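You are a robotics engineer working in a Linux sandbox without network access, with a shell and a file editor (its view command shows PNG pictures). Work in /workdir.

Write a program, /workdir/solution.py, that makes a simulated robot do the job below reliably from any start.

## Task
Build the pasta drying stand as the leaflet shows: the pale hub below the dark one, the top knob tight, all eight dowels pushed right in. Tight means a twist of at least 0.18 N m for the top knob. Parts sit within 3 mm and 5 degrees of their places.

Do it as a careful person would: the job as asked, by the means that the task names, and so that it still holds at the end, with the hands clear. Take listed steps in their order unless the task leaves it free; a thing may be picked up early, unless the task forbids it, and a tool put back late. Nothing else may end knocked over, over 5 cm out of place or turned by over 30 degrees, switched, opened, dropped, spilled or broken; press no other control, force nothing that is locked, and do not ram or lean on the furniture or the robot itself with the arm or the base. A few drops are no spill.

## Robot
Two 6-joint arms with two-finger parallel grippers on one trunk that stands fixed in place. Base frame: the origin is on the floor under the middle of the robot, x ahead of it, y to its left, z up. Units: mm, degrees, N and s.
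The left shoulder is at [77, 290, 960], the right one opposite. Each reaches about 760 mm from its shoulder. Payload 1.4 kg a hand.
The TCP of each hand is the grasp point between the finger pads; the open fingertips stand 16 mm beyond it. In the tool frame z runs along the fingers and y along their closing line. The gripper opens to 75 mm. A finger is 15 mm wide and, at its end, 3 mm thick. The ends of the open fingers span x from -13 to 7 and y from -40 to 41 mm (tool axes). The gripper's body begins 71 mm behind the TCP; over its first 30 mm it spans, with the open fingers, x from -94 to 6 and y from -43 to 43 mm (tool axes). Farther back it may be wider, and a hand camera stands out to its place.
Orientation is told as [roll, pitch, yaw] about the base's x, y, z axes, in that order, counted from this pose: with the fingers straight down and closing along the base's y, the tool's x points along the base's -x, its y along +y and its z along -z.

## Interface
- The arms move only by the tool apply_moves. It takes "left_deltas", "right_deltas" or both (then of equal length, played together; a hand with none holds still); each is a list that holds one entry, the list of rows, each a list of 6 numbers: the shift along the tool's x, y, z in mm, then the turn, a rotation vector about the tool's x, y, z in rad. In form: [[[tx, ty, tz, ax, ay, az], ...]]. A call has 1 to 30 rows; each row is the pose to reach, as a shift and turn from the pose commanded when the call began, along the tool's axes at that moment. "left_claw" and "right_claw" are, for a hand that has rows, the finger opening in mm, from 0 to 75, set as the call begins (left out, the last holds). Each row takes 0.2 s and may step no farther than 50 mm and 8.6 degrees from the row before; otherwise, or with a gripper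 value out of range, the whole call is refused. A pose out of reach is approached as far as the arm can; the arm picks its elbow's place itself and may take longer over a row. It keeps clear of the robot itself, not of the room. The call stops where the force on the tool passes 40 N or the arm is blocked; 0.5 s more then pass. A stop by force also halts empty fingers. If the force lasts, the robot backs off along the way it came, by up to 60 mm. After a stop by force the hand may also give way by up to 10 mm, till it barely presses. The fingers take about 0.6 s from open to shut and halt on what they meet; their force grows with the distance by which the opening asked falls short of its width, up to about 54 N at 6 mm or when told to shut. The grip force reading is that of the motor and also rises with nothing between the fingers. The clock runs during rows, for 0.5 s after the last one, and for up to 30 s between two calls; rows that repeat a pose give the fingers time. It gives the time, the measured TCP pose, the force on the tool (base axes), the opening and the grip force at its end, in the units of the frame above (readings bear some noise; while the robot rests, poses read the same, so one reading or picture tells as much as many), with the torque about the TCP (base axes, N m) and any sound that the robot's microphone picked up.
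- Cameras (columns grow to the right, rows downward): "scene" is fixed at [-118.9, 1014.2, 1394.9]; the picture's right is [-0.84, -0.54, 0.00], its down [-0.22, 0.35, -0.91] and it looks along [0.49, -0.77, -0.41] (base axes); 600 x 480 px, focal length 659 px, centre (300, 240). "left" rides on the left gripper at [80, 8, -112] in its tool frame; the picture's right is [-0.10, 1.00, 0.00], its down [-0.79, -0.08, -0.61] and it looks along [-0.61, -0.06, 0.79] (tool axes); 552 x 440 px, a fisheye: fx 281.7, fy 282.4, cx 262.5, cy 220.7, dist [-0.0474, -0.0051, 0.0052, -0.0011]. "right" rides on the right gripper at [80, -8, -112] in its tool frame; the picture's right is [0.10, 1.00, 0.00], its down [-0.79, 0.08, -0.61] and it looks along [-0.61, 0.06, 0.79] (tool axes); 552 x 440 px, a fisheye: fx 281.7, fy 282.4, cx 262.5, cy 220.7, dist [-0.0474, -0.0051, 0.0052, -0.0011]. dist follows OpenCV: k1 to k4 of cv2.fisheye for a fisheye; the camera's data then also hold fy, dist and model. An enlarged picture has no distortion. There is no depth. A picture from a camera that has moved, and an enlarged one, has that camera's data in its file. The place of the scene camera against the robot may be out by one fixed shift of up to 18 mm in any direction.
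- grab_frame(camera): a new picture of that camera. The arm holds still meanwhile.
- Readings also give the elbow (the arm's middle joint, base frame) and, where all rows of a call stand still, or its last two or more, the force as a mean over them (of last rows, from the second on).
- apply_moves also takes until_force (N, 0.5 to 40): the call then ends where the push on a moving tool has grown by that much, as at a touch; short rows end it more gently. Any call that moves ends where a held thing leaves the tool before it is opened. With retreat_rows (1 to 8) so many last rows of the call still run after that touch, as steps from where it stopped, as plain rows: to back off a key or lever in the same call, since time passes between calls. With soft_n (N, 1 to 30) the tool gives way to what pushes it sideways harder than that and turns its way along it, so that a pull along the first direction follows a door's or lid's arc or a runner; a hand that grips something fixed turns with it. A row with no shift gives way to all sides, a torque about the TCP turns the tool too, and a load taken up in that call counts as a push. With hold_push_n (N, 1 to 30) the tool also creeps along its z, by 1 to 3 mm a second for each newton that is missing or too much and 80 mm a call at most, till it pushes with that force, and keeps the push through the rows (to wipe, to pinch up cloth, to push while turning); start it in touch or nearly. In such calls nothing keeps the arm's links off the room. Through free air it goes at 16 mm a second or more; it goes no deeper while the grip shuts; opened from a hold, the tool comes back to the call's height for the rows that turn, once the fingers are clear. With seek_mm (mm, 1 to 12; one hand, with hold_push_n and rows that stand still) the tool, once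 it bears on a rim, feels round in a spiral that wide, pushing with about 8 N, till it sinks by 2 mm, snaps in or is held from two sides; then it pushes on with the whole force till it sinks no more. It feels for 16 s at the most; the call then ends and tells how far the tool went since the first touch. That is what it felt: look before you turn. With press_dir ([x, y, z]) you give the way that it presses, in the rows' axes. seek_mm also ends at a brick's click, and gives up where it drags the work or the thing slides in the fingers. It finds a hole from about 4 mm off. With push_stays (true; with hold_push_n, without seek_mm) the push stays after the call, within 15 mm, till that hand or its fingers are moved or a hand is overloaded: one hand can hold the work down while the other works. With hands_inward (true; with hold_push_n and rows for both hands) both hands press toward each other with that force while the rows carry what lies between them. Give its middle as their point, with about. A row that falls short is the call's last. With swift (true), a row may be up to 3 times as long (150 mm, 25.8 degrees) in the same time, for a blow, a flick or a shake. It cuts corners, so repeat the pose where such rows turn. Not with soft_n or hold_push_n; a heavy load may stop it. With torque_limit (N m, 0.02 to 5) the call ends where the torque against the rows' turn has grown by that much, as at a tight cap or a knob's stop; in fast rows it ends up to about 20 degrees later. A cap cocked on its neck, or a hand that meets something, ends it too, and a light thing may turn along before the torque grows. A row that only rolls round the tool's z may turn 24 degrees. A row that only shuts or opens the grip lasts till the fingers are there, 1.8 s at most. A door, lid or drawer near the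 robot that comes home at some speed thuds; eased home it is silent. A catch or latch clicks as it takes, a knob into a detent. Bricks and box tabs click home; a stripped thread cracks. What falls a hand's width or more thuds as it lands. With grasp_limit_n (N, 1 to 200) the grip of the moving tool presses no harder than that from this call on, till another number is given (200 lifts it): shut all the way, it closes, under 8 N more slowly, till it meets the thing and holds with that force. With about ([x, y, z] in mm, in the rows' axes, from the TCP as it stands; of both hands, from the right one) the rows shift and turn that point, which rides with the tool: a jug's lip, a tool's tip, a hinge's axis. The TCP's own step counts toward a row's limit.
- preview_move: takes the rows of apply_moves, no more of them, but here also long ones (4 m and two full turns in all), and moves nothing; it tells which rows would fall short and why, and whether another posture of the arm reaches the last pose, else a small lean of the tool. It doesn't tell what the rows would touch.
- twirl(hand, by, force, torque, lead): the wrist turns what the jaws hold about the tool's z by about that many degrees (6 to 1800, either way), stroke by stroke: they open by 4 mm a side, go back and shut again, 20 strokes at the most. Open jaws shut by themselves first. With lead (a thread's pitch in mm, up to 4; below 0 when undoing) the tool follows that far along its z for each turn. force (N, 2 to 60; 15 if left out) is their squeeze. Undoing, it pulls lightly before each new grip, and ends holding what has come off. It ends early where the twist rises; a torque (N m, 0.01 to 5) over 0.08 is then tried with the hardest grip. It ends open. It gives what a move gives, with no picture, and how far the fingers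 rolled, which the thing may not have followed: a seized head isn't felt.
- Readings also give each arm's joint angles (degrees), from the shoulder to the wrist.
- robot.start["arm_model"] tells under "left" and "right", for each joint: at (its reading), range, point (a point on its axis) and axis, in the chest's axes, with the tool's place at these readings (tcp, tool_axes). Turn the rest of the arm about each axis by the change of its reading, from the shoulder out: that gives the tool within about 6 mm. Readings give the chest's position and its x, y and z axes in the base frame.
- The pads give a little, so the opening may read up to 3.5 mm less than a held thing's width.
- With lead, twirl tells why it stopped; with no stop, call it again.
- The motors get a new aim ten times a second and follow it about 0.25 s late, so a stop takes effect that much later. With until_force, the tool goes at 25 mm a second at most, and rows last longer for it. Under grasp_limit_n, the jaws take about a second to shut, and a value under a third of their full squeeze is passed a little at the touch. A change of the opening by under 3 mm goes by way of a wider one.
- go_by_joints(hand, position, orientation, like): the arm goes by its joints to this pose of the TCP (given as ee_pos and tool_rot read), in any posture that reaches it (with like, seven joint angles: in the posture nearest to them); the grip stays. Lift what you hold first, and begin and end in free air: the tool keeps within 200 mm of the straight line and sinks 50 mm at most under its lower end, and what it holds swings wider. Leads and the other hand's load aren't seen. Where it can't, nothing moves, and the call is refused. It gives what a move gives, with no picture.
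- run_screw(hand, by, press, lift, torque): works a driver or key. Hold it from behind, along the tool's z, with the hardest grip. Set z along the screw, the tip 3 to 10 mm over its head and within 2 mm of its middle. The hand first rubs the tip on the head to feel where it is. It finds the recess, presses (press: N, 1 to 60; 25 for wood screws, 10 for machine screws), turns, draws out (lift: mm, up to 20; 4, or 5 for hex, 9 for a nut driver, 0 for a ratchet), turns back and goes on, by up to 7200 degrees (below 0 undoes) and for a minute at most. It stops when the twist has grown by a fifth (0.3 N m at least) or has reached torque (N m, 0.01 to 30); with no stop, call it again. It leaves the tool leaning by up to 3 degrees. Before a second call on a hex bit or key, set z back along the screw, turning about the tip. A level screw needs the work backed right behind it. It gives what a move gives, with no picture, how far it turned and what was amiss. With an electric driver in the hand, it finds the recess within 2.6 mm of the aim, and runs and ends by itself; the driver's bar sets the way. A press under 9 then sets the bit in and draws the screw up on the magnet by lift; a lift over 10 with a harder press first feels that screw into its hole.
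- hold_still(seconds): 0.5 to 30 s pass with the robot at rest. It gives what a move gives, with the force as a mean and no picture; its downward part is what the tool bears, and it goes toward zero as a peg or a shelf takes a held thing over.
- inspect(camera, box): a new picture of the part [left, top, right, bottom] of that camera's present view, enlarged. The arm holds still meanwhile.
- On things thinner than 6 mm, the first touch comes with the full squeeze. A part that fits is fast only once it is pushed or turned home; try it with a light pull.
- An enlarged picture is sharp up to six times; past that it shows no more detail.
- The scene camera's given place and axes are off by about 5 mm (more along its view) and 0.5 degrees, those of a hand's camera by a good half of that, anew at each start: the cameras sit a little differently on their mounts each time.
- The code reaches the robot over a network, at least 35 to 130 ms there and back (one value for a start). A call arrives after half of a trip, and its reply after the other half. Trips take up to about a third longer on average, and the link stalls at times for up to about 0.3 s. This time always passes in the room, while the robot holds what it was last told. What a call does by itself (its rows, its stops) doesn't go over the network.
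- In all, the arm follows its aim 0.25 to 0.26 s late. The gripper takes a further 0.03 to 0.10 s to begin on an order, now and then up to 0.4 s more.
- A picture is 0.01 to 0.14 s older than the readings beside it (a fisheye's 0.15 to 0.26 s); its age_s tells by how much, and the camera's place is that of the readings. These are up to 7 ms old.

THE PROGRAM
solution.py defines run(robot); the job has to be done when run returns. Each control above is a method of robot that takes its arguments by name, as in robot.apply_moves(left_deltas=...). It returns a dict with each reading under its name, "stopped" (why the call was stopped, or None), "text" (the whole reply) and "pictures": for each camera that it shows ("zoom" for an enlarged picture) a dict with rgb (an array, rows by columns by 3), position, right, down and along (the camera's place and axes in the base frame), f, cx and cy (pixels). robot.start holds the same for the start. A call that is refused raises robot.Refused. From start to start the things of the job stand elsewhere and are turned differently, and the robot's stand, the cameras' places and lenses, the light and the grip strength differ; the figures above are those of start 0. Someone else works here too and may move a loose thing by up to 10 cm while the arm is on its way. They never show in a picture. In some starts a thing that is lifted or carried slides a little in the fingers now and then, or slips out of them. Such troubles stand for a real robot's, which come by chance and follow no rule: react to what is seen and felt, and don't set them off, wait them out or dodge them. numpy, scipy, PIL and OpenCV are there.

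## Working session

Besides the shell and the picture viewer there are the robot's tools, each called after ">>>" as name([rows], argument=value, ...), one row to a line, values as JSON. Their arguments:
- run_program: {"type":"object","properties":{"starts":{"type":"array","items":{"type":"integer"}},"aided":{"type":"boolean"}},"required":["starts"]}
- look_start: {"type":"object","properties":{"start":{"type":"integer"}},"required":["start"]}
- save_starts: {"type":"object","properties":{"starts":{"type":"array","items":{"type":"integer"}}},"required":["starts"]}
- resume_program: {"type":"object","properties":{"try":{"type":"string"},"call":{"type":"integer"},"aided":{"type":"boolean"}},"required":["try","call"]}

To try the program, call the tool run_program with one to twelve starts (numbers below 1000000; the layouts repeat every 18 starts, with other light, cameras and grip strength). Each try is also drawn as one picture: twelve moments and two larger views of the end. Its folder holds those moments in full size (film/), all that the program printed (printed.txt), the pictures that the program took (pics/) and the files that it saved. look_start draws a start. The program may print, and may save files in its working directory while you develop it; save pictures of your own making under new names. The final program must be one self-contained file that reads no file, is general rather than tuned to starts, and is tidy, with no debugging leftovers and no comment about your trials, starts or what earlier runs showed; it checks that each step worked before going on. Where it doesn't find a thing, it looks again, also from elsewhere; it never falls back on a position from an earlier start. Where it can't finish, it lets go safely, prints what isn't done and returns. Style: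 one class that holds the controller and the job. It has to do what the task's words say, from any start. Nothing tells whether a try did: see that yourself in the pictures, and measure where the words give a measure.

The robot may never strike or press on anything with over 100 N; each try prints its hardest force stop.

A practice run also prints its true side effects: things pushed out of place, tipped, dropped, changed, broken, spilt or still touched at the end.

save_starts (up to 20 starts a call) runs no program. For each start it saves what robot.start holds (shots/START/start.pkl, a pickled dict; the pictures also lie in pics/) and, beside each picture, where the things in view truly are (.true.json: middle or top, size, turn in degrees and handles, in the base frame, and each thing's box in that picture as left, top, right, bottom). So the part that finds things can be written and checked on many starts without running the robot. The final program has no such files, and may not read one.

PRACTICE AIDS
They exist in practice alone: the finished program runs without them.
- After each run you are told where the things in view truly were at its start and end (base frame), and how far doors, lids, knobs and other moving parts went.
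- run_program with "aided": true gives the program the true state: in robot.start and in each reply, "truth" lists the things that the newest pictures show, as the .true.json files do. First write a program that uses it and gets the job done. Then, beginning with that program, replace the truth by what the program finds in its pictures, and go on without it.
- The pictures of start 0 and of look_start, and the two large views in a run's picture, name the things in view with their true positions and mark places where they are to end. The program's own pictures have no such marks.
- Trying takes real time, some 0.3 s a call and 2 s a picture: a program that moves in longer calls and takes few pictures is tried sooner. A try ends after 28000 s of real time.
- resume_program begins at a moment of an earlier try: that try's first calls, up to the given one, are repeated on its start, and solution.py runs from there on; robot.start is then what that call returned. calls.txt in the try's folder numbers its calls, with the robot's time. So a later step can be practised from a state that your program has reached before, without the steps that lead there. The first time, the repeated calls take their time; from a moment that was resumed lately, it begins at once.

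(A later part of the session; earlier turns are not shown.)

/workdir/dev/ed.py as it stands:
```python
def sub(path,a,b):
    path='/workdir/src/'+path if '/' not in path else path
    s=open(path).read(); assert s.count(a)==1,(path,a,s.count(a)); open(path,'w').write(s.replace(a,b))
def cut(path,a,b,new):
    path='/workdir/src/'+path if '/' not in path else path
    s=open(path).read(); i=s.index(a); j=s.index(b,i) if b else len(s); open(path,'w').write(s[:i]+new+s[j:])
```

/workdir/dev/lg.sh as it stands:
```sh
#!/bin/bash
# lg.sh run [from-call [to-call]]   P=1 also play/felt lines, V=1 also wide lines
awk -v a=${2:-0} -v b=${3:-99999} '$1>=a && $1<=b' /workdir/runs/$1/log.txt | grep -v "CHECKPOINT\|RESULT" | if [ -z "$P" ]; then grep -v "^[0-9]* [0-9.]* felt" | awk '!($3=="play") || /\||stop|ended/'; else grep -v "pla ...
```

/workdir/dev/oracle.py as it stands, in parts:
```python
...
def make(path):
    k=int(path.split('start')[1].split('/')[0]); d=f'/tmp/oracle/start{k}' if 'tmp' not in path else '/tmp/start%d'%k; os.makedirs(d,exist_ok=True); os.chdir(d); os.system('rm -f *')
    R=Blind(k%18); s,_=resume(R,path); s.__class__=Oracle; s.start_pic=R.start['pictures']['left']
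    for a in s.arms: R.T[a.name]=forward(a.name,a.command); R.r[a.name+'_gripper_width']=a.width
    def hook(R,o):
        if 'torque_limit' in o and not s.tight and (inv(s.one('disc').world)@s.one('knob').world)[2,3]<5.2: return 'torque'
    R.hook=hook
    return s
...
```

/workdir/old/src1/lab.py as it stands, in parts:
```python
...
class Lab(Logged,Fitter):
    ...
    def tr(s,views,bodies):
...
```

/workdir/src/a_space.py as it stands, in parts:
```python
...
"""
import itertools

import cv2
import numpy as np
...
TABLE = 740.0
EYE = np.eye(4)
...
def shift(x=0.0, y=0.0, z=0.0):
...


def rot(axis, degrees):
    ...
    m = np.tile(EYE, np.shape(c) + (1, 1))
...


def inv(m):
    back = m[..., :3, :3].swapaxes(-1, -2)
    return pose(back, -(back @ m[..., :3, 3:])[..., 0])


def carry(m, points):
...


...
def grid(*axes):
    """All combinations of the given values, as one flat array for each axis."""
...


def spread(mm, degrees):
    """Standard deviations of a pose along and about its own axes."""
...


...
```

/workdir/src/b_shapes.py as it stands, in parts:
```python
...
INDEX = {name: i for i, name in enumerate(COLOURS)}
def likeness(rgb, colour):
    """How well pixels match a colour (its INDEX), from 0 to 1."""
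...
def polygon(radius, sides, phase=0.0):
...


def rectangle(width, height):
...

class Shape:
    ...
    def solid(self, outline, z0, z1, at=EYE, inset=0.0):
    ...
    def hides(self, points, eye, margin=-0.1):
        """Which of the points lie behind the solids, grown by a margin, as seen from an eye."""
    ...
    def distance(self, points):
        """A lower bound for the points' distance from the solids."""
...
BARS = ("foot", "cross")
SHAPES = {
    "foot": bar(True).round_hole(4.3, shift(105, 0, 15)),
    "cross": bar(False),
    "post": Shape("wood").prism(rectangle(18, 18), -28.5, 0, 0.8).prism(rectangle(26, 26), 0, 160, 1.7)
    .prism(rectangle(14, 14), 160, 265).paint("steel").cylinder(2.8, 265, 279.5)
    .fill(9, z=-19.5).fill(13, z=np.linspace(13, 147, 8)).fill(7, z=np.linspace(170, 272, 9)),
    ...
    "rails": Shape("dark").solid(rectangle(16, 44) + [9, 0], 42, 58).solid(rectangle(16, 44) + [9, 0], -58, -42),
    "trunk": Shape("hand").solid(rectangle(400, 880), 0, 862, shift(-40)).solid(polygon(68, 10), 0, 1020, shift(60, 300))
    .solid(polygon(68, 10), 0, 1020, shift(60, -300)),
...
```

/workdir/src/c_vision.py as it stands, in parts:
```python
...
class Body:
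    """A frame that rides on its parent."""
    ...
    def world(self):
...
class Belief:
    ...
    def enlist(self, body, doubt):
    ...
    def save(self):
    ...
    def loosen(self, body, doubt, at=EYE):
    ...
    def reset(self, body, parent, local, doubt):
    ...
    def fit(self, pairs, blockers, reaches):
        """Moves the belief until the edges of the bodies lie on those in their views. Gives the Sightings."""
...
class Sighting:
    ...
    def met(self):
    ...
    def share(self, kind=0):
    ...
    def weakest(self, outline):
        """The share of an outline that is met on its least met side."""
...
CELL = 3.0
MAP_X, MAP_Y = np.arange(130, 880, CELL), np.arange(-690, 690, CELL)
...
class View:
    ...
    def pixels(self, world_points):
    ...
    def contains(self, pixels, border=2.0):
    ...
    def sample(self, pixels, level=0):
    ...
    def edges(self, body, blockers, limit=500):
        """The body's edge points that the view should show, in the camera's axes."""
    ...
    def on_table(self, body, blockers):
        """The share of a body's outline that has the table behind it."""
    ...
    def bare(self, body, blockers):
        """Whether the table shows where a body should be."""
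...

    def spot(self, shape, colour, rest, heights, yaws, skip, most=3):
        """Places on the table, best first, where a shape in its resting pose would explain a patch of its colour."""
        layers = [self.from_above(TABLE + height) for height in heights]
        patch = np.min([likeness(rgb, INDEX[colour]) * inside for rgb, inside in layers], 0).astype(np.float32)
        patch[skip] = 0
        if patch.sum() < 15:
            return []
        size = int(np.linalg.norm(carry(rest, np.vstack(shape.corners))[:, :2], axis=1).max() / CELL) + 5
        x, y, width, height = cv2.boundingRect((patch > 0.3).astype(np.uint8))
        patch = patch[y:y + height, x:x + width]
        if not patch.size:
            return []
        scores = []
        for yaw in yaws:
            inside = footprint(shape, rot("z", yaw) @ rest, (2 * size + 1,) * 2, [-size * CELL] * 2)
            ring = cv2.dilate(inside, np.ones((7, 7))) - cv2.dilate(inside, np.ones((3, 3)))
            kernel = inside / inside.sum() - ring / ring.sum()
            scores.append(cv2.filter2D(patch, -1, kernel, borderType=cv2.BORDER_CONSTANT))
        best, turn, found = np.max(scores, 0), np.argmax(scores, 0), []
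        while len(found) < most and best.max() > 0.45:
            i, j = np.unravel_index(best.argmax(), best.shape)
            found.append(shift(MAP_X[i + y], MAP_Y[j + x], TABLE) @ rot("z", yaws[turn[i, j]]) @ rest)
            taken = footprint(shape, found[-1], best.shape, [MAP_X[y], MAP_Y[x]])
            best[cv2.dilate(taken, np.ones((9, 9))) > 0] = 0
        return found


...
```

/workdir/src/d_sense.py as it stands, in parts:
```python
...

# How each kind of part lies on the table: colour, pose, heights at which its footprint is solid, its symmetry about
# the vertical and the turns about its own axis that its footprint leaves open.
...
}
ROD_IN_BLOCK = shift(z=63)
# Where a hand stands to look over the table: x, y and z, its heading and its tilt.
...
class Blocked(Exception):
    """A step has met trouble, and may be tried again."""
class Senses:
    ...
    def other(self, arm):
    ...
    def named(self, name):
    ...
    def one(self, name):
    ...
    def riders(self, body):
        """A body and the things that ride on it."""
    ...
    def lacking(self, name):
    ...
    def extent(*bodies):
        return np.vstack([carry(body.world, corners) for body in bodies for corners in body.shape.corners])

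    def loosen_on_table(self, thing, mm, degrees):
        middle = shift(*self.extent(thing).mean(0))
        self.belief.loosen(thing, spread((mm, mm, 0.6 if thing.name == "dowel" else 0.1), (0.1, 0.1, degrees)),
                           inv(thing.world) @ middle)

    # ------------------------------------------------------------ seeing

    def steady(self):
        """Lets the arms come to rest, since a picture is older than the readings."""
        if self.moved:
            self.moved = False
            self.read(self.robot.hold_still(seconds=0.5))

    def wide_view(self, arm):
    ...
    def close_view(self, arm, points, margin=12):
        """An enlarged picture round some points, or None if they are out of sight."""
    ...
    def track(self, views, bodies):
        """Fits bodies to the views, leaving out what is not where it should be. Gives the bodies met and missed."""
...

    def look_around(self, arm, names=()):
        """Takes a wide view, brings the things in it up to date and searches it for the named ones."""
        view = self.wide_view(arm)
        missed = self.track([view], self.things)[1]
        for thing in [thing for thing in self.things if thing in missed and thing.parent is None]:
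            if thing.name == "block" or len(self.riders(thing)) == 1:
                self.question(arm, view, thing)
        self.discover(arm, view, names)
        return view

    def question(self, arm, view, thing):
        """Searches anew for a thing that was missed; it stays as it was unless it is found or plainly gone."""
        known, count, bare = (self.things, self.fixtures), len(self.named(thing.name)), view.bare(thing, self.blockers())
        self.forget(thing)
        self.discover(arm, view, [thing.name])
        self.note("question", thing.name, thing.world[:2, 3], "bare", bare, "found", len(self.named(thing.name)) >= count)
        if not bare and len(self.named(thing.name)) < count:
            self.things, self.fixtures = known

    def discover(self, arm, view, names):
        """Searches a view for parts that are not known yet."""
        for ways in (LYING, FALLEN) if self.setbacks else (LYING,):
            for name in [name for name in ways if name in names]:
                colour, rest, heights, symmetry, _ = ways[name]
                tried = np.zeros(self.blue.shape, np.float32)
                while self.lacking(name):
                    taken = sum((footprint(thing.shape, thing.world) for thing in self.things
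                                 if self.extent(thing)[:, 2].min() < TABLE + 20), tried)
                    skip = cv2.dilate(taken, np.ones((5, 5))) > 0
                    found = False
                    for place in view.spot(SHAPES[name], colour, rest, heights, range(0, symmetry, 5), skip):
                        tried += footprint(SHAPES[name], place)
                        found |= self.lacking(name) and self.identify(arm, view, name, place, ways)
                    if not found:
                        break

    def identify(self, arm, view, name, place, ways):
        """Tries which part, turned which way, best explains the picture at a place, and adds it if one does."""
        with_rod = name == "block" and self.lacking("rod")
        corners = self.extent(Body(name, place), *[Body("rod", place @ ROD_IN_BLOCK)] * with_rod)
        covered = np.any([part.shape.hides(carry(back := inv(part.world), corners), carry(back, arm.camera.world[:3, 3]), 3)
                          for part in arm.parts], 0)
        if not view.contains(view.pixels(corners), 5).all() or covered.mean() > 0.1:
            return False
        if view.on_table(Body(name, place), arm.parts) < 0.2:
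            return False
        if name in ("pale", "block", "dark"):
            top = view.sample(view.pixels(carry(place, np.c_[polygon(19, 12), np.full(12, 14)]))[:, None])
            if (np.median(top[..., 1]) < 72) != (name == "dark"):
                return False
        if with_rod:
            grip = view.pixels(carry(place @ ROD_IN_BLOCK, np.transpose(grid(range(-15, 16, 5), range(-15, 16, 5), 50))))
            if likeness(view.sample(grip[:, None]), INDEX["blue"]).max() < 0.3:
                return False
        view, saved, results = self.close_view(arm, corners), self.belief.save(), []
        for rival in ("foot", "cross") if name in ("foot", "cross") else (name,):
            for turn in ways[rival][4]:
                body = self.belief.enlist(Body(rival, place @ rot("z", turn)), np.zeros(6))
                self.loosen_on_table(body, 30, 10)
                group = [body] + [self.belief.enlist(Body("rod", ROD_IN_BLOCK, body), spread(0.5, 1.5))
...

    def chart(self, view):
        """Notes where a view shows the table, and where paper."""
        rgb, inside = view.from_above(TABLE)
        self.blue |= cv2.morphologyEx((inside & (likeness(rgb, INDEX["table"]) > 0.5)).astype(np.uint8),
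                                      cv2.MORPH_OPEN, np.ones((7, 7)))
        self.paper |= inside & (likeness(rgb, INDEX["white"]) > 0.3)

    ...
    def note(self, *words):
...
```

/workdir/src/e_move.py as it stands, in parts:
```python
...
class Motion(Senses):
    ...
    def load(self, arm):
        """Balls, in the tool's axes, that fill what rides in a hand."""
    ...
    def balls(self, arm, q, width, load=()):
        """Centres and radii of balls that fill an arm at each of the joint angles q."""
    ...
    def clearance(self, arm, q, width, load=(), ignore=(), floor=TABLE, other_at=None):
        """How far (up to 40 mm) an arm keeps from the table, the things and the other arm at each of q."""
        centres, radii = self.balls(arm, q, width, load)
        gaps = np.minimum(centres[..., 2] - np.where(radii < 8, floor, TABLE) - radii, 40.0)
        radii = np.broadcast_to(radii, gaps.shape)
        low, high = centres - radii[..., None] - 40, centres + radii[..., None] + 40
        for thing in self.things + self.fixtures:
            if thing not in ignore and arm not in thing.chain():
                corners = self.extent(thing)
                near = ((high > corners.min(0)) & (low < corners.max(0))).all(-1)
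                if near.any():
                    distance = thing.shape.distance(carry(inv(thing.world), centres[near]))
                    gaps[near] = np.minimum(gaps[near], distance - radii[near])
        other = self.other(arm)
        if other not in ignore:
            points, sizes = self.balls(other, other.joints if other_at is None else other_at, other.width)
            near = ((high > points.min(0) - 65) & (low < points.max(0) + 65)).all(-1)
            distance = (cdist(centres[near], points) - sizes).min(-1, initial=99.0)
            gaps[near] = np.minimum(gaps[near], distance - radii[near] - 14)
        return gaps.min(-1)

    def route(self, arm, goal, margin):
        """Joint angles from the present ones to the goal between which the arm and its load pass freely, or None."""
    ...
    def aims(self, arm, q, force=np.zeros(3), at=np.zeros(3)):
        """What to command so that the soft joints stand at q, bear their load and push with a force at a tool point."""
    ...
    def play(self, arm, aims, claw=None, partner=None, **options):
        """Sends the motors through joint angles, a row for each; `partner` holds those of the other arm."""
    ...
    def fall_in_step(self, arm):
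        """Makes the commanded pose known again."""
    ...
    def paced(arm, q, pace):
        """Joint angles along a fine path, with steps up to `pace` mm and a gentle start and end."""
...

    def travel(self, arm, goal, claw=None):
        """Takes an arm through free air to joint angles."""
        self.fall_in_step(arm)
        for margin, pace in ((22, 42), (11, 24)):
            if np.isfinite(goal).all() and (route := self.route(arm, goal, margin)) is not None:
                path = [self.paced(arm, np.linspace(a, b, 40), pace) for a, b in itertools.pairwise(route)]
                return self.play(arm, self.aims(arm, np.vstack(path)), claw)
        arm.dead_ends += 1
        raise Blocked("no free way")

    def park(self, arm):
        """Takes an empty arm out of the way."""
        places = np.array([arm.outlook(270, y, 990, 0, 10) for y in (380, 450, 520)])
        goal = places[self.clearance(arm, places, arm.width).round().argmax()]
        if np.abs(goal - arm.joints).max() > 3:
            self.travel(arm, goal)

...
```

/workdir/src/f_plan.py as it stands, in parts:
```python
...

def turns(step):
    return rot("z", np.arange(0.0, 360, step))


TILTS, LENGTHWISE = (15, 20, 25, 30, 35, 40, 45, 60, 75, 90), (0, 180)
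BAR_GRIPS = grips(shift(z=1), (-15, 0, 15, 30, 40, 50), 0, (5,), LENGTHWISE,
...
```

```bash
cd /workdir; W=260 dev/lg.sh 034_start6 | grep -v "look\|identify" | tail -32; W=150 dev/lg.sh 034_start2 | grep -v "look\|identify" | tail -22;  W=150 dev/lg.sh 034_start8 | grep  "SEEN\|DONE\|plan" | cut -c1-52 | paste - - - | head -30
```

```text
69 site 2.3 [356.7 32.7 -71.2]
81 pick error foot [-0.5 1.0 -2.1 -0.0 0.2 -0.0]
86 held error [-0.0 0.0 -1.8 -0.2 0.3 0.1]
99 DONE lay_foot
99 plan cross left 2.6
111 pick error cross [2.0 1.2 1.8 0.2 -0.0 -0.2]
116 held error [2.0 -0.0 2.4 -0.1 0.0 -0.0]
123 SEEN [-4. 2.9 22.3 -1.1 1.5 -0.1] foot [357.7 29.9]
127 SEEN [6.9 0.7 8.1 0.0 -2.6 -0.2] foot [357.7 29.8]
139 SEEN [-1.5 -6.9 -13.8 -1.2 1.2 -2.2] foot [355.4 36.1]
140 play l 10 F [1. -0. -3.] w 43.6 at [288.4 9.4 770.3] | left hand out of reach, approached as far as the arm can: row 3 (row 3: the arm would meet the robot's body; short by 3.0 mm and 0.0 degrees)
140 TROUBLE out of reach < fit enter drag push press play
141 plan cross left 0.5
151 SEEN [-4.9 -1.2 25.2 0.0 0.8 0.1] foot [356.4 34.9]
155 SEEN [4.0 -0.3 5.7 -0.1 -2.6 -0.0] foot [356.4 34.8]
164 SEEN [-0.5 -4.8 -14.6 -0.6 0.1 -0.4] foot [354. 38.4]
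165 play l 10 F [0. -1. 2.] w 43.6 at [289.7 12.1 770.8] | left hand out of reach, approached as far as the arm can: row 5 (row 5: the arm would meet the robot's body; short by 4.0 mm and 0.0 degrees)
165 TROUBLE out of reach < fit enter drag push press play
166 plan cross left 0.5
175 SEEN [-1.7 -0.9 25.1 0.0 0.7 0.2] foot [354.3 37.4]
179 SEEN [5.1 -1.1 6.1 -0.2 -2.6 -0.0] foot [354.4 37.4]
191 SEEN [-1.3 -6.9 -13.7 -1.7 0.9 -2.2] foot [351.6 44.7]
192 play l 10 F [0. 1. -1.] w 43.6 at [283.7 16.4 769.] | left hand out of reach, approached as far as the arm can: row 5 (row 5: the arm would meet the robot's body; short by 5.0 mm and 1.0 degrees)
192 TROUBLE out of reach < fit enter drag push press play
193 plan cross left 0.5
202 SEEN [-3.5 -3.2 24.7 -0.0 1.0 0.4] foot [351.7 44.7]
206 SEEN [3.1 -1.3 5.9 -0.3 -2.7 -0.0] foot [351.7 44.7]
217 SEEN [-0.5 -5.7 -14.2 -1.8 -0.2 -2.0] foot [348.7 50.7]
218 play l 10 F [-0. -0. -1.] w 43.6 at [284.2 19.9 770.7] | left hand out of reach, approached as far as the arm can: row 5 (row 5: the arm would meet the robot's body; short by 5.0 mm and 0.0 degrees)
218 TROUBLE out of reach < fit enter drag push press play
96 plan cross left 1.9
104 pick error cross [0.1 -0.3 -0.0 0.1 0.3 0.1]
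109 held error [0.4 -0.0 0.2 0.3 0.3 0.1]
116 SEEN [-1. 4.8 37.4 0.6 -0.6 0.0] foot [461.2 14.6]
120 SEEN [-5.8 -0.8 7.8 -0.4 2.7 -0.0] foot [461.3 14.6]
131 SEEN [-4.4 -0.5 -14.7 0.1 1.4 -1.4] foot [458.2 15.1]
141 SEEN [-0.9 -0.2 -29.8 -0.3 1.1 -0.1] foot [455.1 14.7]
146 SEEN [-0.8 -0.1 -30.0 -0.3 0.3 -0.0] foot [453.7 15.2]
153 SEEN [-0.6 -0.2 -30. -0.3 0.4 -0.0] foot [453.7 15.2]
153 DONE fit cross
153 plan post None inf
153 put aside post
153 TROUBLE the post cannot be moved < fit put_aside move
153 plan post None inf
153 put aside post
153 TROUBLE the post cannot be moved < fit put_aside move
153 plan post None inf
153 put aside post
153 TROUBLE the post cannot be moved < fit put_aside move
153 plan post None inf
153 put aside post
153 TROUBLE the post cannot be moved < fit put_aside move
66 DONE first_look	95 DONE lay_foot	95 plan cross right 4.1
118 SEEN [-1.2 2.8 24.9 1.5 0.1 0.3] foot [400.8 -0.	122 SEEN [-5.5 0.6 5.4 0.4 2.8 -0.1] foot [400.8 -0.	132 SEEN [-1.9 0.9 -14.0 1.6 0.9 2.] foot [396.1 -5.
142 SEEN [3.4 5.5 -29.1 -0.1 0.4 0.8] foot [395.6 -6	147 SEEN [-0.3 -0.4 -29.7 -0.1 0.3 0.2] foot [391.3 	154 SEEN [-0.6 -0.3 -29.8 -0. 0.6 0.1] foot [391.2 -
154 DONE fit cross	154 plan post right 1.5	176 SEEN [-3.2 -1.0 36.3 -0.5 0.2 0.6] foot [391.1 -
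180 SEEN [-3.8 5.5 5.0 5.8 5.5 0.2] foot [391.1 -6.]	192 SEEN [0.0 0.5 -12.7 2.6 0.5 0.7] foot [384.7 -7.	198 SEEN [0.0 -0.3 -27.8 -0.1 0.0 0.6] foot [384.6 -
206 SEEN [0.0 -0.0 -28.7 0.1 -0.0 0.3] foot [384.5 -	206 DONE fit post	206 plan rod right 0.6
229 SEEN [1.6 0.7 26.5 0.8 -0.6 -0.4] foot [384.7 -7	233 SEEN [-0.8 -1.0 5.5 -7.9 8.1 -0.0] foot [384.8 -	241 SEEN [-0.5 0.9 -15.4 0.3 0.6 -2.3] foot [382.8 -
247 SEEN [-0.3 0.5 -24.9 0.0 0.2 -0.0] foot [382.7 -	255 SEEN [-0.3 0.5 -24.8 0.3 -0.0 -0.] foot [383.1 -	255 DONE fit rod
255 plan pale right 1.2	277 SEEN [-1.2 -0.8 36.2 0.4 -1.0 0.6] foot [383. -8	283 SEEN [-0.3 -0.9 18.8 -0.2 0.1 -0.7] foot [382.9 
288 SEEN [-3.3 -0.9 8.5 5.2 -5.4 0.2] foot [383. -9.	301 SEEN [-0.0 0.9 -17.7 0.6 2.6 -0.7] foot [382.7 -	306 SEEN [-0.1 0.1 -69.3 0.3 0.6 -0.4] foot [382.9 -
313 SEEN [0.2 -0.0 -104.9 -0.3 0.2 -1.1] foot [383.4	313 DONE fit pale	313 plan spacer left 1.8
318 plan spacer right 1.7	338 SEEN [3.8 -5.9 28.8 -0.8 -0.3 -0.1] foot [382.8 	344 SEEN [-1.6 2.1 18.5 0.3 0.3 0.5] foot [382.6 -7.
349 SEEN [-2.7 2.4 8.0 -5.3 -5.5 -0.0] foot [382.6 -	364 SEEN [-0.4 -0.1 -19.2 -0.6 2.8 0.1] foot [382.5 	370 SEEN [-0.0 -0.1 -76.9 -0.4 0.2 0.5] foot [382.5 
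377 SEEN [-0.0 -0.0 -76.9 0.0 0.0 0.0] foot [382.6 -	377 DONE fit spacer	377 plan dark right 1.1
399 SEEN [-0.5 -2.8 35.5 -0.9 -1.1 -0.1] foot [382.3	405 SEEN [0.3 0.4 15.4 0.0 0.0 0.0] foot [382.3 -7.8	410 SEEN [-3.7 -1.7 7.8 5.2 -5.5 0.2] foot [382.3 -7
425 SEEN [-0.2 0.5 -18.5 0.7 2.3 -0.5] foot [381.9 -	431 SEEN [0.0 1.1 -36.8 -0.4 -0.0 -0.2] foot [381.3 	438 SEEN [-0.0 0.3 -37.0 0.0 -0.0 -0.2] foot [382.3 
438 DONE fit dark	438 plan disc right 2.4	461 SEEN [4.3 -4.4 28.7 -0.8 0.0 -0.6] foot [382. -8
467 SEEN [-0.1 1.5 17.7 0.3 0.0 0.0] foot [382. -8.1	472 SEEN [2.6 2.1 7.1 -5.2 5.5 -0.0] foot [382. -8.1	484 SEEN [-0.3 0.0 -9.0 -0.5 -0.1 -0.0] foot [381.7 
489 SEEN [-0.1 0.2 -8.9 -0.4 -0.2 0.0] foot [381.9 -	496 SEEN [-0.1 0.4 -9.0 -0.3 -0.1 -0.0] foot [382.1 	496 DONE fit disc
496 plan knob right 1.1	518 SEEN [-4.6 -1.7 35.0 0.7 -0.7 -0.8] foot [382.1 	522 SEEN [-0.9 -0.7 9.5 -0.1 -0.0 -0.0] foot [382.1 
528 SEEN [-0.0 2.5 3.1 0.8 0.1 0.9] foot [382.1 -8.7	532 SEEN [0.5 -0.6 2.6 0.1 0.2 0.3] foot [382.1 -8.7	536 plan knob right 0.7
545 SEEN [23.7 0.2 26.8 1.3 0.1 -3.7] foot [370.7 -2	549 SEEN [-1.2 1.8 8.3 0.0 -0.1 0.7] foot [370.2 -22	555 SEEN [-0.5 -0.1 5.7 -0.2 -0.0 0.7] foot [369.7 -
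562 SEEN [-0.1 0.2 -8.0 0.0 -0.2 -75.8] foot [367.4 	564 DONE fit knob	
```

```bash
cd /workdir; cat > dev/t29.py <<'E'
from oracle import *
def parts(s,arm,q):
    c,r=s.balls(arm,q,arm.width); tr=s.fixtures[0]
    d=tr.shape.distance(c)-r; i=d.argmin()
    o=s.other(arm); p,z=s.balls(o,o.joints,o.width); D=cdist(c,p)-r[:,None]-z; a,b=np.unravel_index(D.argmin(),D.shape)
    loc=lambda A,x:carry(inv(A.world),x).round()
    print('trunk',d.min().round(),c[i].round(),r[i],loc(arm,c[i]),'| other',D.min().round(),loc(arm,c[a]),r[a],loc(o,p[b]),z[b])
for path,h in (('034_start6/ck_trouble140',0),('034_start6/ck_trouble165',0),('034_start4/ck_trouble604',1),('034_start4/ck_trouble627',1),('034_start8/ck_trouble535',1)):
    s=make(path+'.pkl'); arm=s.arms[h]; n=int(path.split('trouble')[1])
    print(path,arm.joints.round(),s.other(arm).joints.round(),arm.world[:3,2]); parts(s,arm,arm.joints)
E
python3 dev/t29.py; grep -l preview dev/*.py; grep -h -m3 "would meet" runs/0[0-3]*/log.txt runs/0*/printed.txt | cut -c1-250 | head -8
```

```text
034_start6/ck_trouble140 [ 53.  33. 111.  31. 105.  74.] [ 15.  30. 103.  47.  30. -90.] [ 0.28  0.11 -0.95]
trunk -1.0 [181. -32. 860.] 22.0 [  83.    0. -120.] | other 48.0 [ -58.  -40. -169.] 42.0 [-83.  51. -59.] 11.0
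034_start6/ck_trouble165 [ 52.  33. 111.  30. 105.  74.] [  10.   40.   98.   60.   16. -109.] [ 0.28  0.11 -0.95]
trunk 0.0 [182. -29. 861.] 22.0 [  83.    0. -120.] | other 69.0 [ -58.  -40. -169.] 42.0 [-25.  42. -11.] 3.6
034_start4/ck_trouble604 [ 54.   8.  81.  55. 109.  22.] [ 49. -12.  78.  69.  92.   4.] [ 0.58  0.26 -0.77]
trunk 88.0 [  87. -262. 1158.] 50.0 [ 200. -142. -279.] | other -7.0 [ -86.   19. -171.] 42.0 [-83. -51. -59.] 11.0
034_start4/ck_trouble627 [ 56.  12.  74.  63. 116.  35.] [ 67. -23.  95.  55. 121.  21.] [ 0.6   0.14 -0.79]
trunk 86.0 [  94. -249. 1156.] 50.0 [ 174. -193. -242.] | other 4.0 [ -76.    7. -202.] 46.0 [-83. -51. -59.] 11.0
034_start8/ck_trouble535 [ 46.  12.  75.  56. 105.  22.] [ 70. -10.  91.  55. 135.  35.] [ 0.59  0.22 -0.78]
trunk 85.0 [ 104. -255. 1155.] 50.0 [ 211. -132. -282.] | other 10.0 [ -44.    0. -175.] 34.0 [-83. -51. -59.] 11.0
33 48.5 play r 16 {'right_claw': 75.0} F [ 0. -1.  2.] w 74.9 at [321.6  11.7 886.3]  | right hand out of reach, approached as far as the arm can: row 15 (row 15: the arm would meet the robot's body; short by 4.0 mm and 1.0 degrees) right joints allo
743 1049.8 play l 8  F [-4.  8. -4.] w 8.5 at [362.2 148.8 950.7]  | left hand out of reach, approached as far as the arm can: row 5 (row 5: the arm would meet the other arm; short by 9.0 mm and 1.0 degrees)
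604 784.5 play r 9  F [-1. -2.  2.] w 31.9 at [ 327.7    6.5 1068.8]  | right hand out of reach, approached as far as the arm can: row 4 (row 4: the arm would meet the other arm; short by 1.0 mm and 7.0 degrees)
627 817.9 play r 9  F [-1. -5. -3.] w 31.9 at [ 326.4    5.1 1069.3]  | right hand out of reach, approached as far as the arm can: row 5 (row 5: the arm would meet the other arm; short by 1.0 mm and 3.0 degrees)
650 850.2 play r 9  F [-1. -2.  1.] w 31.9 at [ 319.4   -3.3 1069.1]  | right hand out of reach, approached as far as the arm can: row 5 (row 5: the arm would meet the other arm; short by 1.0 mm and 6.0 degrees)
140 158.4 play l 10  F [ 1. -0. -3.] w 43.6 at [288.4   9.4 770.3]  | left hand out of reach, approached as far as the arm can: row 3 (row 3: the arm would meet the robot's body; short by 3.0 mm and 0.0 degrees)
165 191.3 play l 10  F [ 0. -1.  2.] w 43.6 at [289.7  12.1 770.8]  | left hand out of reach, approached as far as the arm can: row 5 (row 5: the arm would meet the robot's body; short by 4.0 mm and 0.0 degrees)
192 227.9 play l 10  F [ 0.  1. -1.] w 43.6 at [283.7  16.4 769. ]  | left hand out of reach, approached as far as the arm can: row 5 (row 5: the arm would meet the robot's body; short by 5.0 mm and 1.0 degrees)
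```

View /workdir/runs/034_start6/film.png

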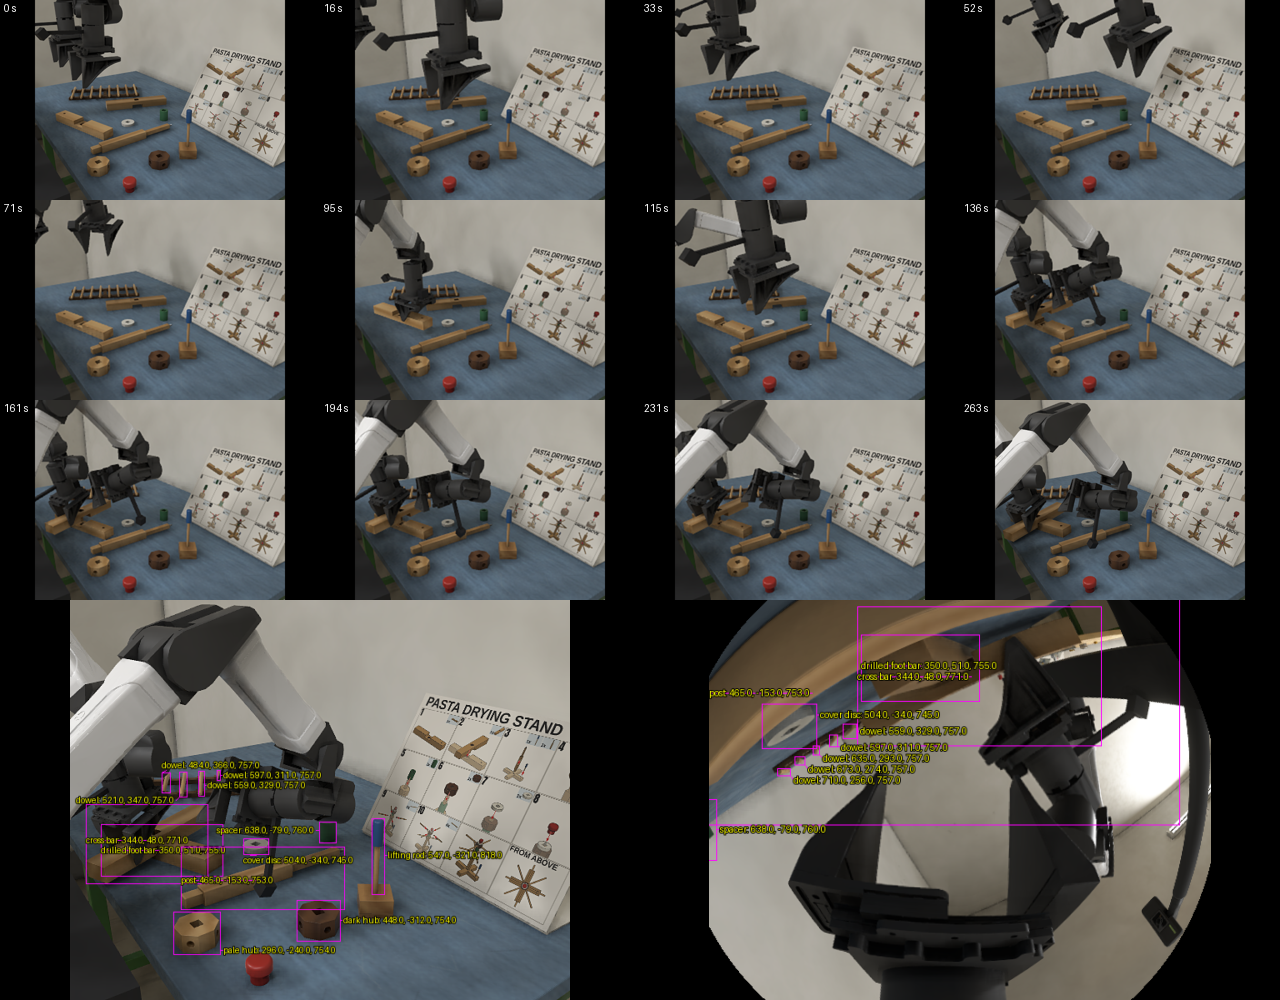

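```bash
cd /workdir; W=170 dev/lg.sh 033_start15 | grep -v "look\|identify" | sed -n '2,60p'; grep -l "left the tool" runs/*/log.txt
```

```text
106 pick error foot [0.6 -0.3 0.8 0.4 0.0 -0.2]
108 TROUBLE stopped in row 5 (right hand): the held thing left the tool; the commanded pose is now the measured one
126 TROUBLE the foot lies otherwise than it did
146 pick error foot [-0.1 -0.0 1.1 0.4 0.2 0.1]
151 held error [-0.8 0.3 1.3 0.1 0. 0.1]
165 DONE lay_foot
165 plan cross right 2.1
173 pick error cross [-0.5 0.5 -0.2 0.4 -0.1 -0.2]
178 held error [-0.9 0.2 -0.5 0.9 -0.4 -0.0]
184 SEEN [-1.8 -1.1 26.4 0.5 0.7 -0.0] foot [402.8 -88.]
188 SEEN [-7.2 -3.9 7.1 0.5 3.1 0.0] foot [402.9 -88.]
199 SEEN [-2.6 0.3 -15.3 1.0 1.9 0.0] foot [400.7 -90.1]
211 SEEN [-2.8 0.2 -14.7 -1.2 0.6 0.5] foot [400.6 -91.3]
216 SEEN [-2.6 -0.4 5.9 0.1 0.2 1.5] foot [398. -91.4]
220 SEEN [-6.7 6.4 7.6 0.2 2.8 -0.2] foot [398. -91.3]
232 SEEN [-0.3 12.3 -14.3 0.1 1.2 0.0] foot [397.8 -90.6]
244 SEEN [-0.8 0.1 -25.0 -0.0 0.7 0.6] foot [398.9 -94.]
249 SEEN [-0.5 0.0 -29.7 0.1 0.5 0.2] foot [398.8 -93.9]
256 SEEN [-0.4 0.1 -29.8 0.1 0.4 0.3] foot [398.8 -94.1]
256 DONE fit cross
256 plan post right 1.4
267 pick error post [0.5 0.3 0.5 0.1 -0.0 0.1]
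272 held error [0.2 0.2 0.4 0. -0.2 0.1]
278 SEEN [-3.4 -3.4 29.9 0.8 0.7 -1.0] foot [398.9 -93.6]
282 SEEN [-2.5 -3.5 7.6 -5.1 5.4 0.0] foot [398.8 -93.5]
294 SEEN [-0.5 0.7 -12.9 1.8 2.0 0.9] foot [391.8 -92.6]
300 SEEN [-0.0 -0.1 -28. 0.3 0.1 0.7] foot [391.1 -91.6]
308 SEEN [0.1 0.2 -28.9 0.5 -0.1 0.7] foot [391.3 -91.9]
308 DONE fit post
308 plan rod right 1.2
318 pick error rod [0.5 -0.7 -0.0 -0.1 0.2 0.1]
323 held error [0.5 0.2 -2.8 0.4 0.3 0.0]
325 play r 15 F [1. 1. -0.] w 0.0 at [384.4 45.6 1000.] in row 11 (right hand): the held thing left the tool | heard: thud, thud
325 TROUBLE stopped in row 11 (right hand): the held thing left the tool; the commanded pose is now the measured one
401 TROUBLE the rod is not to be found
468 TROUBLE the rod is not to be found
runs/029_start3/log.txt
runs/033_start15/log.txt
```

```bash
cd /workdir; PYTHONPATH=dev python3 - <<'E'
from ed import *
# ---------------- vision
cut('c_vision.py','    def spot(self','zzzz' and None,'''    def spot(self, shape, rest, hidden):
        """Scores and places on the table where a shape in a resting pose would explain a patch of its colours.

        What shows in the hidden cells of the map speaks neither for nor against a place."""
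        patch = np.min([np.max([likeness(rgb, INDEX[colour]) for colour in rest.colours], 0) * inside
                        for rgb, inside in map(self.from_above, TABLE + np.array(rest.heights))], 0).astype(np.float32)
        patch[hidden] = 0
        if (patch > 0.3).sum() < 15:
            return []
        size = int(np.linalg.norm(carry(rest.pose, np.vstack(shape.corners))[:, :2], axis=1).max() / CELL) + 5
        x, y, width, height = cv2.boundingRect(cv2.dilate((patch > 0.3).astype(np.uint8), np.ones((size, size))))
        patch, hidden = (cells[y:y + height, x:x + width].astype(np.float32) for cells in (patch, hidden))
        scores, yaws = [], range(0, rest.symmetry, 5)
        for yaw in yaws:
            inside = footprint(shape, rot("z", yaw) @ rest.pose, (2 * size + 1,) * 2, [-size * CELL] * 2)
            ring = cv2.dilate(inside, np.ones((7, 7))) - cv2.dilate(inside, np.ones((3, 3)))
            scores.append(sum(cv2.filter2D(cells, -1, kernel, borderType=cv2.BORDER_CONSTANT) for cells, kernel in (
                (patch, inside / inside.sum() - ring / ring.sum()), (hidden, 0.25 * inside / inside.sum()))))
        best, turn, found = np.max(scores, 0), np.argmax(scores, 0), []
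        while len(found) < 3 and best.max() > 0.45:
            i, j = np.unravel_index(best.argmax(), best.shape)
            found.append((best.max(), shift(MAP_X[i + y], MAP_Y[j + x], TABLE) @ rot("z", yaws[turn[i, j]]) @ rest.pose))
            taken = footprint(shape, found[-1][1], best.shape, [MAP_X[y], MAP_Y[x]])
            best[cv2.dilate(taken, np.ones((9, 9))) > 0] = 0
        return found

    def shadow(self, body, height):
        """The cells of the map at a height that a body hides."""
        eye = self.camera.world[:3, 3]
        rays = [carry(body.world, corners) - eye for corners in body.shape.corners]
        return paint([eye + ray * (eye[2] - TABLE - height) / np.maximum(-ray[:, 2:], 15) for ray in rays])


def paint(solids, size=(len(MAP_X), len(MAP_Y)), origin=(MAP_X[0], MAP_Y[0])):
    """The cells of a map that lie under convex solids, each given by its corners."""
    cells = np.zeros(size, np.float32)
    for corners in solids:
        outline = (corners[:, :2] - origin)[:, ::-1] / CELL
        cv2.fillConvexPoly(cells, cv2.convexHull(np.rint(outline * 16).astype(np.int32)), 1.0, shift=4)
    return cells


def footprint(shape, at, *window):
    return paint([carry(at, corners) for corners in shape.corners], *window)
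''')
sub('a_space.py','import itertools\n','import itertools\nfrom collections import namedtuple\n')
sub('a_space.py','''def inv(m):''','''def turns(step, stop=360):
    return rot("z", np.arange(0.0, stop, step))


def inv(m):''')
cut('f_plan.py','def turns(step)','TILTS, LENGTHWISE','')
sub('b_shapes.py','solid(rectangle(400, 880), 0, 862, shift(-40))','solid(rectangle(410, 890), 0, 866, shift(-40))')
# ---------------- senses
cut('d_sense.py','# How each kind of part lies','ROD_IN_BLOCK =','''# How a part lies on the table: its colours and pose, the heights at which its footprint is solid, the footprint's
# symmetry about the vertical and the poses that the footprint leaves open.
Rest = namedtuple("Rest", "colours pose heights symmetry variants", defaults=[EYE[None]])
ON_SIDE, EITHER_END, BORE_TURNS = rot("y", 90), rot("x", [0, 180]), turns(15, 90)
LYING = {
    "knob": Rest(["red"], EYE, (18, 28), 1),
    "spacer": Rest(["green"], shift(z=20), (2, 38), 1, BORE_TURNS),
    "disc": Rest(["white"], shift(z=5), (2, 8), 1, BORE_TURNS),
    "dark": Rest(["dark"], shift(z=14), (2, 26), 1, BORE_TURNS),
    "block": Rest(["wood"], shift(z=15), (2, 28), 90),
    "post": Rest(["wood"], shift(-125, 0, 13) @ ON_SIDE, (8, 19), 360),
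    "foot": Rest(["wood"], shift(z=15), (2, 14), 180, turns(180)),
    "cross": Rest(["wood"], shift(z=15), (16, 28), 180),
    "pale": Rest(["wood"], shift(z=14), (2, 26), 1, BORE_TURNS),
    "dowel": Rest(["wood"], shift(z=17) @ ON_SIDE, (17,), 180),
}
FALLEN = {
    "knob": [Rest(["red"], shift(-15.5, 0, 16.9) @ ON_SIDE, (12, 22), 1, shift(z=15.5) @ rot("x", range(0, 360, 30)) @ shift(z=-15.5)),
             Rest(["red"], shift(z=31) @ rot("x", 180), (3, 13), 1)],
    "spacer": [Rest(["green"], shift(z=15.8) @ ON_SIDE, (12, 20), 180, BORE_TURNS)],
    "dark": [Rest(["dark"], shift(z=28) @ ON_SIDE, (18, 38), 180, turns(45, 90))],
    "rod": [Rest(["wood", "blue"], shift(z=7) @ ON_SIDE, (6,), 360, EITHER_END)],
    "cross": [Rest(["wood"], shift(z=37), (38, 50), 180)],
    "pale": [Rest(["wood"], shift(z=28) @ ON_SIDE, (18, 38), 180, turns(45, 90))],
    "dowel": [Rest(["wood"], shift(z=5) @ ON_SIDE, (5,), 180)],
}
NAMES = [*LYING, "rod"]
''')
cut('d_sense.py','    def look_around(','    def question(','''    def look_around(self, arm, names=()):
        """Takes a wide view, brings the things in it up to date and searches it for the named ones."""
        view = self.wide_view(arm)
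        missed = self.track([view], self.things)[1]
        if "rod" in names and self.lacking("rod"):
            missed |= set(self.named("block"))
        for thing in [thing for thing in self.things if thing in missed and thing.parent is None]:
            if thing.name == "block" or len(self.riders(thing)) == 1:
                self.question(arm, view, thing)
            elif any(view.bare(self.one(name), self.blockers()) for name in BARS):
                self.search_stand(view)
        self.discover(arm, view, names)
        return view

    def search_stand(self, view):
        """Tries the stand, which has been pushed out of place, at every turn."""
        foot, saved, results = self.one("foot"), self.belief.save(), []
        for turn in range(-180, 180, 15):
            self.belief.reset(foot, None, foot.local @ rot("z", turn), spread((45, 45, 0.1), (0.1, 0.1, 5)))
            if self.track([view], self.riders(foot))[0] >= set(map(self.one, BARS)):
                points = sum(s.met().sum() * s.share() for s in self.sightings)
                results.append((points * (1 - abs(turn) / 3000), self.belief.save()))
            self.belief.load(saved)
        self.belief.load(max(results, key=lambda result: result[0], default=(0, saved))[1])
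        self.note("stand searched", np.array([result[0] for result in results]).round(), foot.world[:2, 3])

''')
cut('d_sense.py','    def discover(','    def chart(','''    def discover(self, arm, view, names):
        """Searches a view for parts that are not known yet."""
        for name in [name for name in NAMES if name in names]:
            rests = [LYING[name]] * 1 if name in LYING else []
            rests += FALLEN.get(name, []) if self.setbacks else []
            tried, found = np.zeros(self.blue.shape, np.float32), True
            while found and rests and self.lacking(name):
                taken = sum((view.shadow(thing, np.mean(rests[0].heights)) for thing in self.things), tried)
                hidden, found = cv2.dilate(taken, np.ones((3, 3))) > 0, False
                spots = sorted(((*spot, rest) for rest in rests for spot in view.spot(SHAPES[name], rest, hidden)),
                               key=lambda spot: -spot[0])
                while spots and self.lacking(name):
                    middles = [self.extent(Body(name, place)).mean(0)[:2] for _, place, _ in spots]
                    alike = np.linalg.norm(middles - middles[0], axis=1) < 25
                    tried += footprint(SHAPES[name], spots[0][1])
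                    places = [place @ rest.variants for _, place, rest in itertools.compress(spots, alike)]
                    found |= self.identify(arm, view, name, np.vstack(places))
                    spots = list(itertools.compress(spots, ~alike))

    def promising(self, arm, view, group):
        """Whether a wide view shows all of a place, and in it the colours of the bodies guessed there."""
        body, corners, eye = group[0], self.extent(*group), arm.camera.world[:3, 3]
        covered = np.any([part.shape.hides(carry(back := inv(part.world), corners), carry(back, eye), 3) for part in arm.parts], 0)
        if not view.contains(view.pixels(corners), 5).all() or covered.mean() > 0.1 or view.on_table(body, self.blockers()) < 0.2:
            return False
        if body.name in ("pale", "block", "dark"):
            top = np.c_[polygon(15, 12) + body.world[:2, 3], np.full(12, self.extent(body)[:, 2].max())]
            if (np.median(view.sample(view.pixels(top)[:, None])[..., 1]) < 72) != (body.name == "dark"):
                return False
        for rod in group[1:]:
            handle = view.pixels(carry(rod.world, np.transpose(grid(range(-15, 16, 5), range(-15, 16, 5), 50))))
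            return likeness(view.sample(handle[:, None]), INDEX["blue"]).max() > 0.3
        return True

    def guess(self, name, place):
        """A body at a place, and the lifting rod in it if it is the rod's block."""
        body = Body(name, place)
        return [body, Body("rod", ROD_IN_BLOCK, body)] if name == "block" and self.lacking("rod") else [body]

    def identify(self, arm, view, name, places):
        """Tries which part, in which of some poses, best explains the picture, and adds it if one does."""
        if not self.promising(arm, view, group := self.guess(name, places[0])):
            return False
        view, saved, results = self.close_view(arm, self.extent(*group)), self.belief.save(), []
        for leaning, rival, place in itertools.product(range(1 + bool(self.setbacks)), BARS if name in BARS else [name], places):
            body, *rods = group = self.guess(rival, place)
            self.belief.enlist(body, np.zeros(6))
            self.loosen_on_table(body, 30, 10, leaning)
            for rod in rods:
                self.belief.enlist(rod, spread(0.5, 1.5))
            blockers = self.blockers() + group
            seen = self.belief.fit([(view, b) for b in group], blockers, (9, 7, 5, 3, 2, 1.3))
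            if len(seen) == len(group):
                alone = view.on_table(body, blockers) > 0.35 and seen[0].count > 0.65 * len(view.edges(body, [])[0])
                good = alone and seen[0].weakest(seen[0].kind == 0) > 0.5 and min(s.share() for s in seen) > 0.65
                good &= -4 < self.extent(body)[:, 2].min() - TABLE < 35
                results.append((seen[0].share() + 0.5 * seen[0].share(2) - 0.07 * leaning, good, group, self.belief.save(), seen))
            self.belief.load(saved)
        if not results:
            return False
        _, good, group, fitted, self.sightings = max(results, key=lambda result: result[0])
        self.note("identify", name, places[0, :2, 3].round(), group[0].name, good, np.sort([r[0] for r in results])[::-1][:3], view)
        if not good or not self.lacking(group[0].name):
            return False
        self.belief.load(fitted)
        self.things, self.last_seen[group[0].name] = self.things + group, places[0, :3, 3]
        if name == "dowel" and abs(group[0].world[2, 3] - TABLE - 17) < 2:
            self.fixtures = self.fixtures + [Body("rails", parent=group[0])]
        return True

''')
sub('d_sense.py','[LYING[name]] * 1 if','[LYING[name]] if')
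cut('d_sense.py','    def loosen_on_table(','    # ------------------------------------------------------------ seeing','''    def loosen_on_table(self, thing, mm, degrees, leaning=False):
        middle = shift(*self.extent(thing).mean(0))
        height, tilt = (12, 12) if leaning else (0.6 if thing.name == "dowel" else 0.1, 0.1)
        self.belief.loosen(thing, spread((mm, mm, height), (tilt, tilt, degrees)), inv(thing.world) @ middle)

''')
# ---------------- motion
sub('e_move.py','''            points, sizes = self.balls(other, other.joints if other_at is None else other_at, other.width)
''','''            points, sizes = self.balls(other, other.joints if other_at is None else other_at, other.width)
            points, sizes = points.reshape(-1, 3), np.resize(sizes, points.size // 3)
''')
cut('e_move.py','    def travel(self','    def park(','''    def try_travel(self, arm, goal, claw=None):
        """Takes an arm through free air to joint angles, and tells whether there was a way."""
        self.fall_in_step(arm)
        for margin, pace in ((22, 42), (11, 24)):
            if np.isfinite(goal).all() and (route := self.route(arm, goal, margin)) is not None:
                path = [self.paced(arm, np.linspace(a, b, 40), pace) for a, b in itertools.pairwise(route)]
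                self.play(arm, self.aims(arm, np.vstack(path)), claw)
                return True
        return False

    def travel(self, arm, goal, claw=None):
        if not self.try_travel(arm, goal, claw):
            arm.dead_ends += 1
            raise Blocked("no free way")

''')
E
```

```text
(no output)
```

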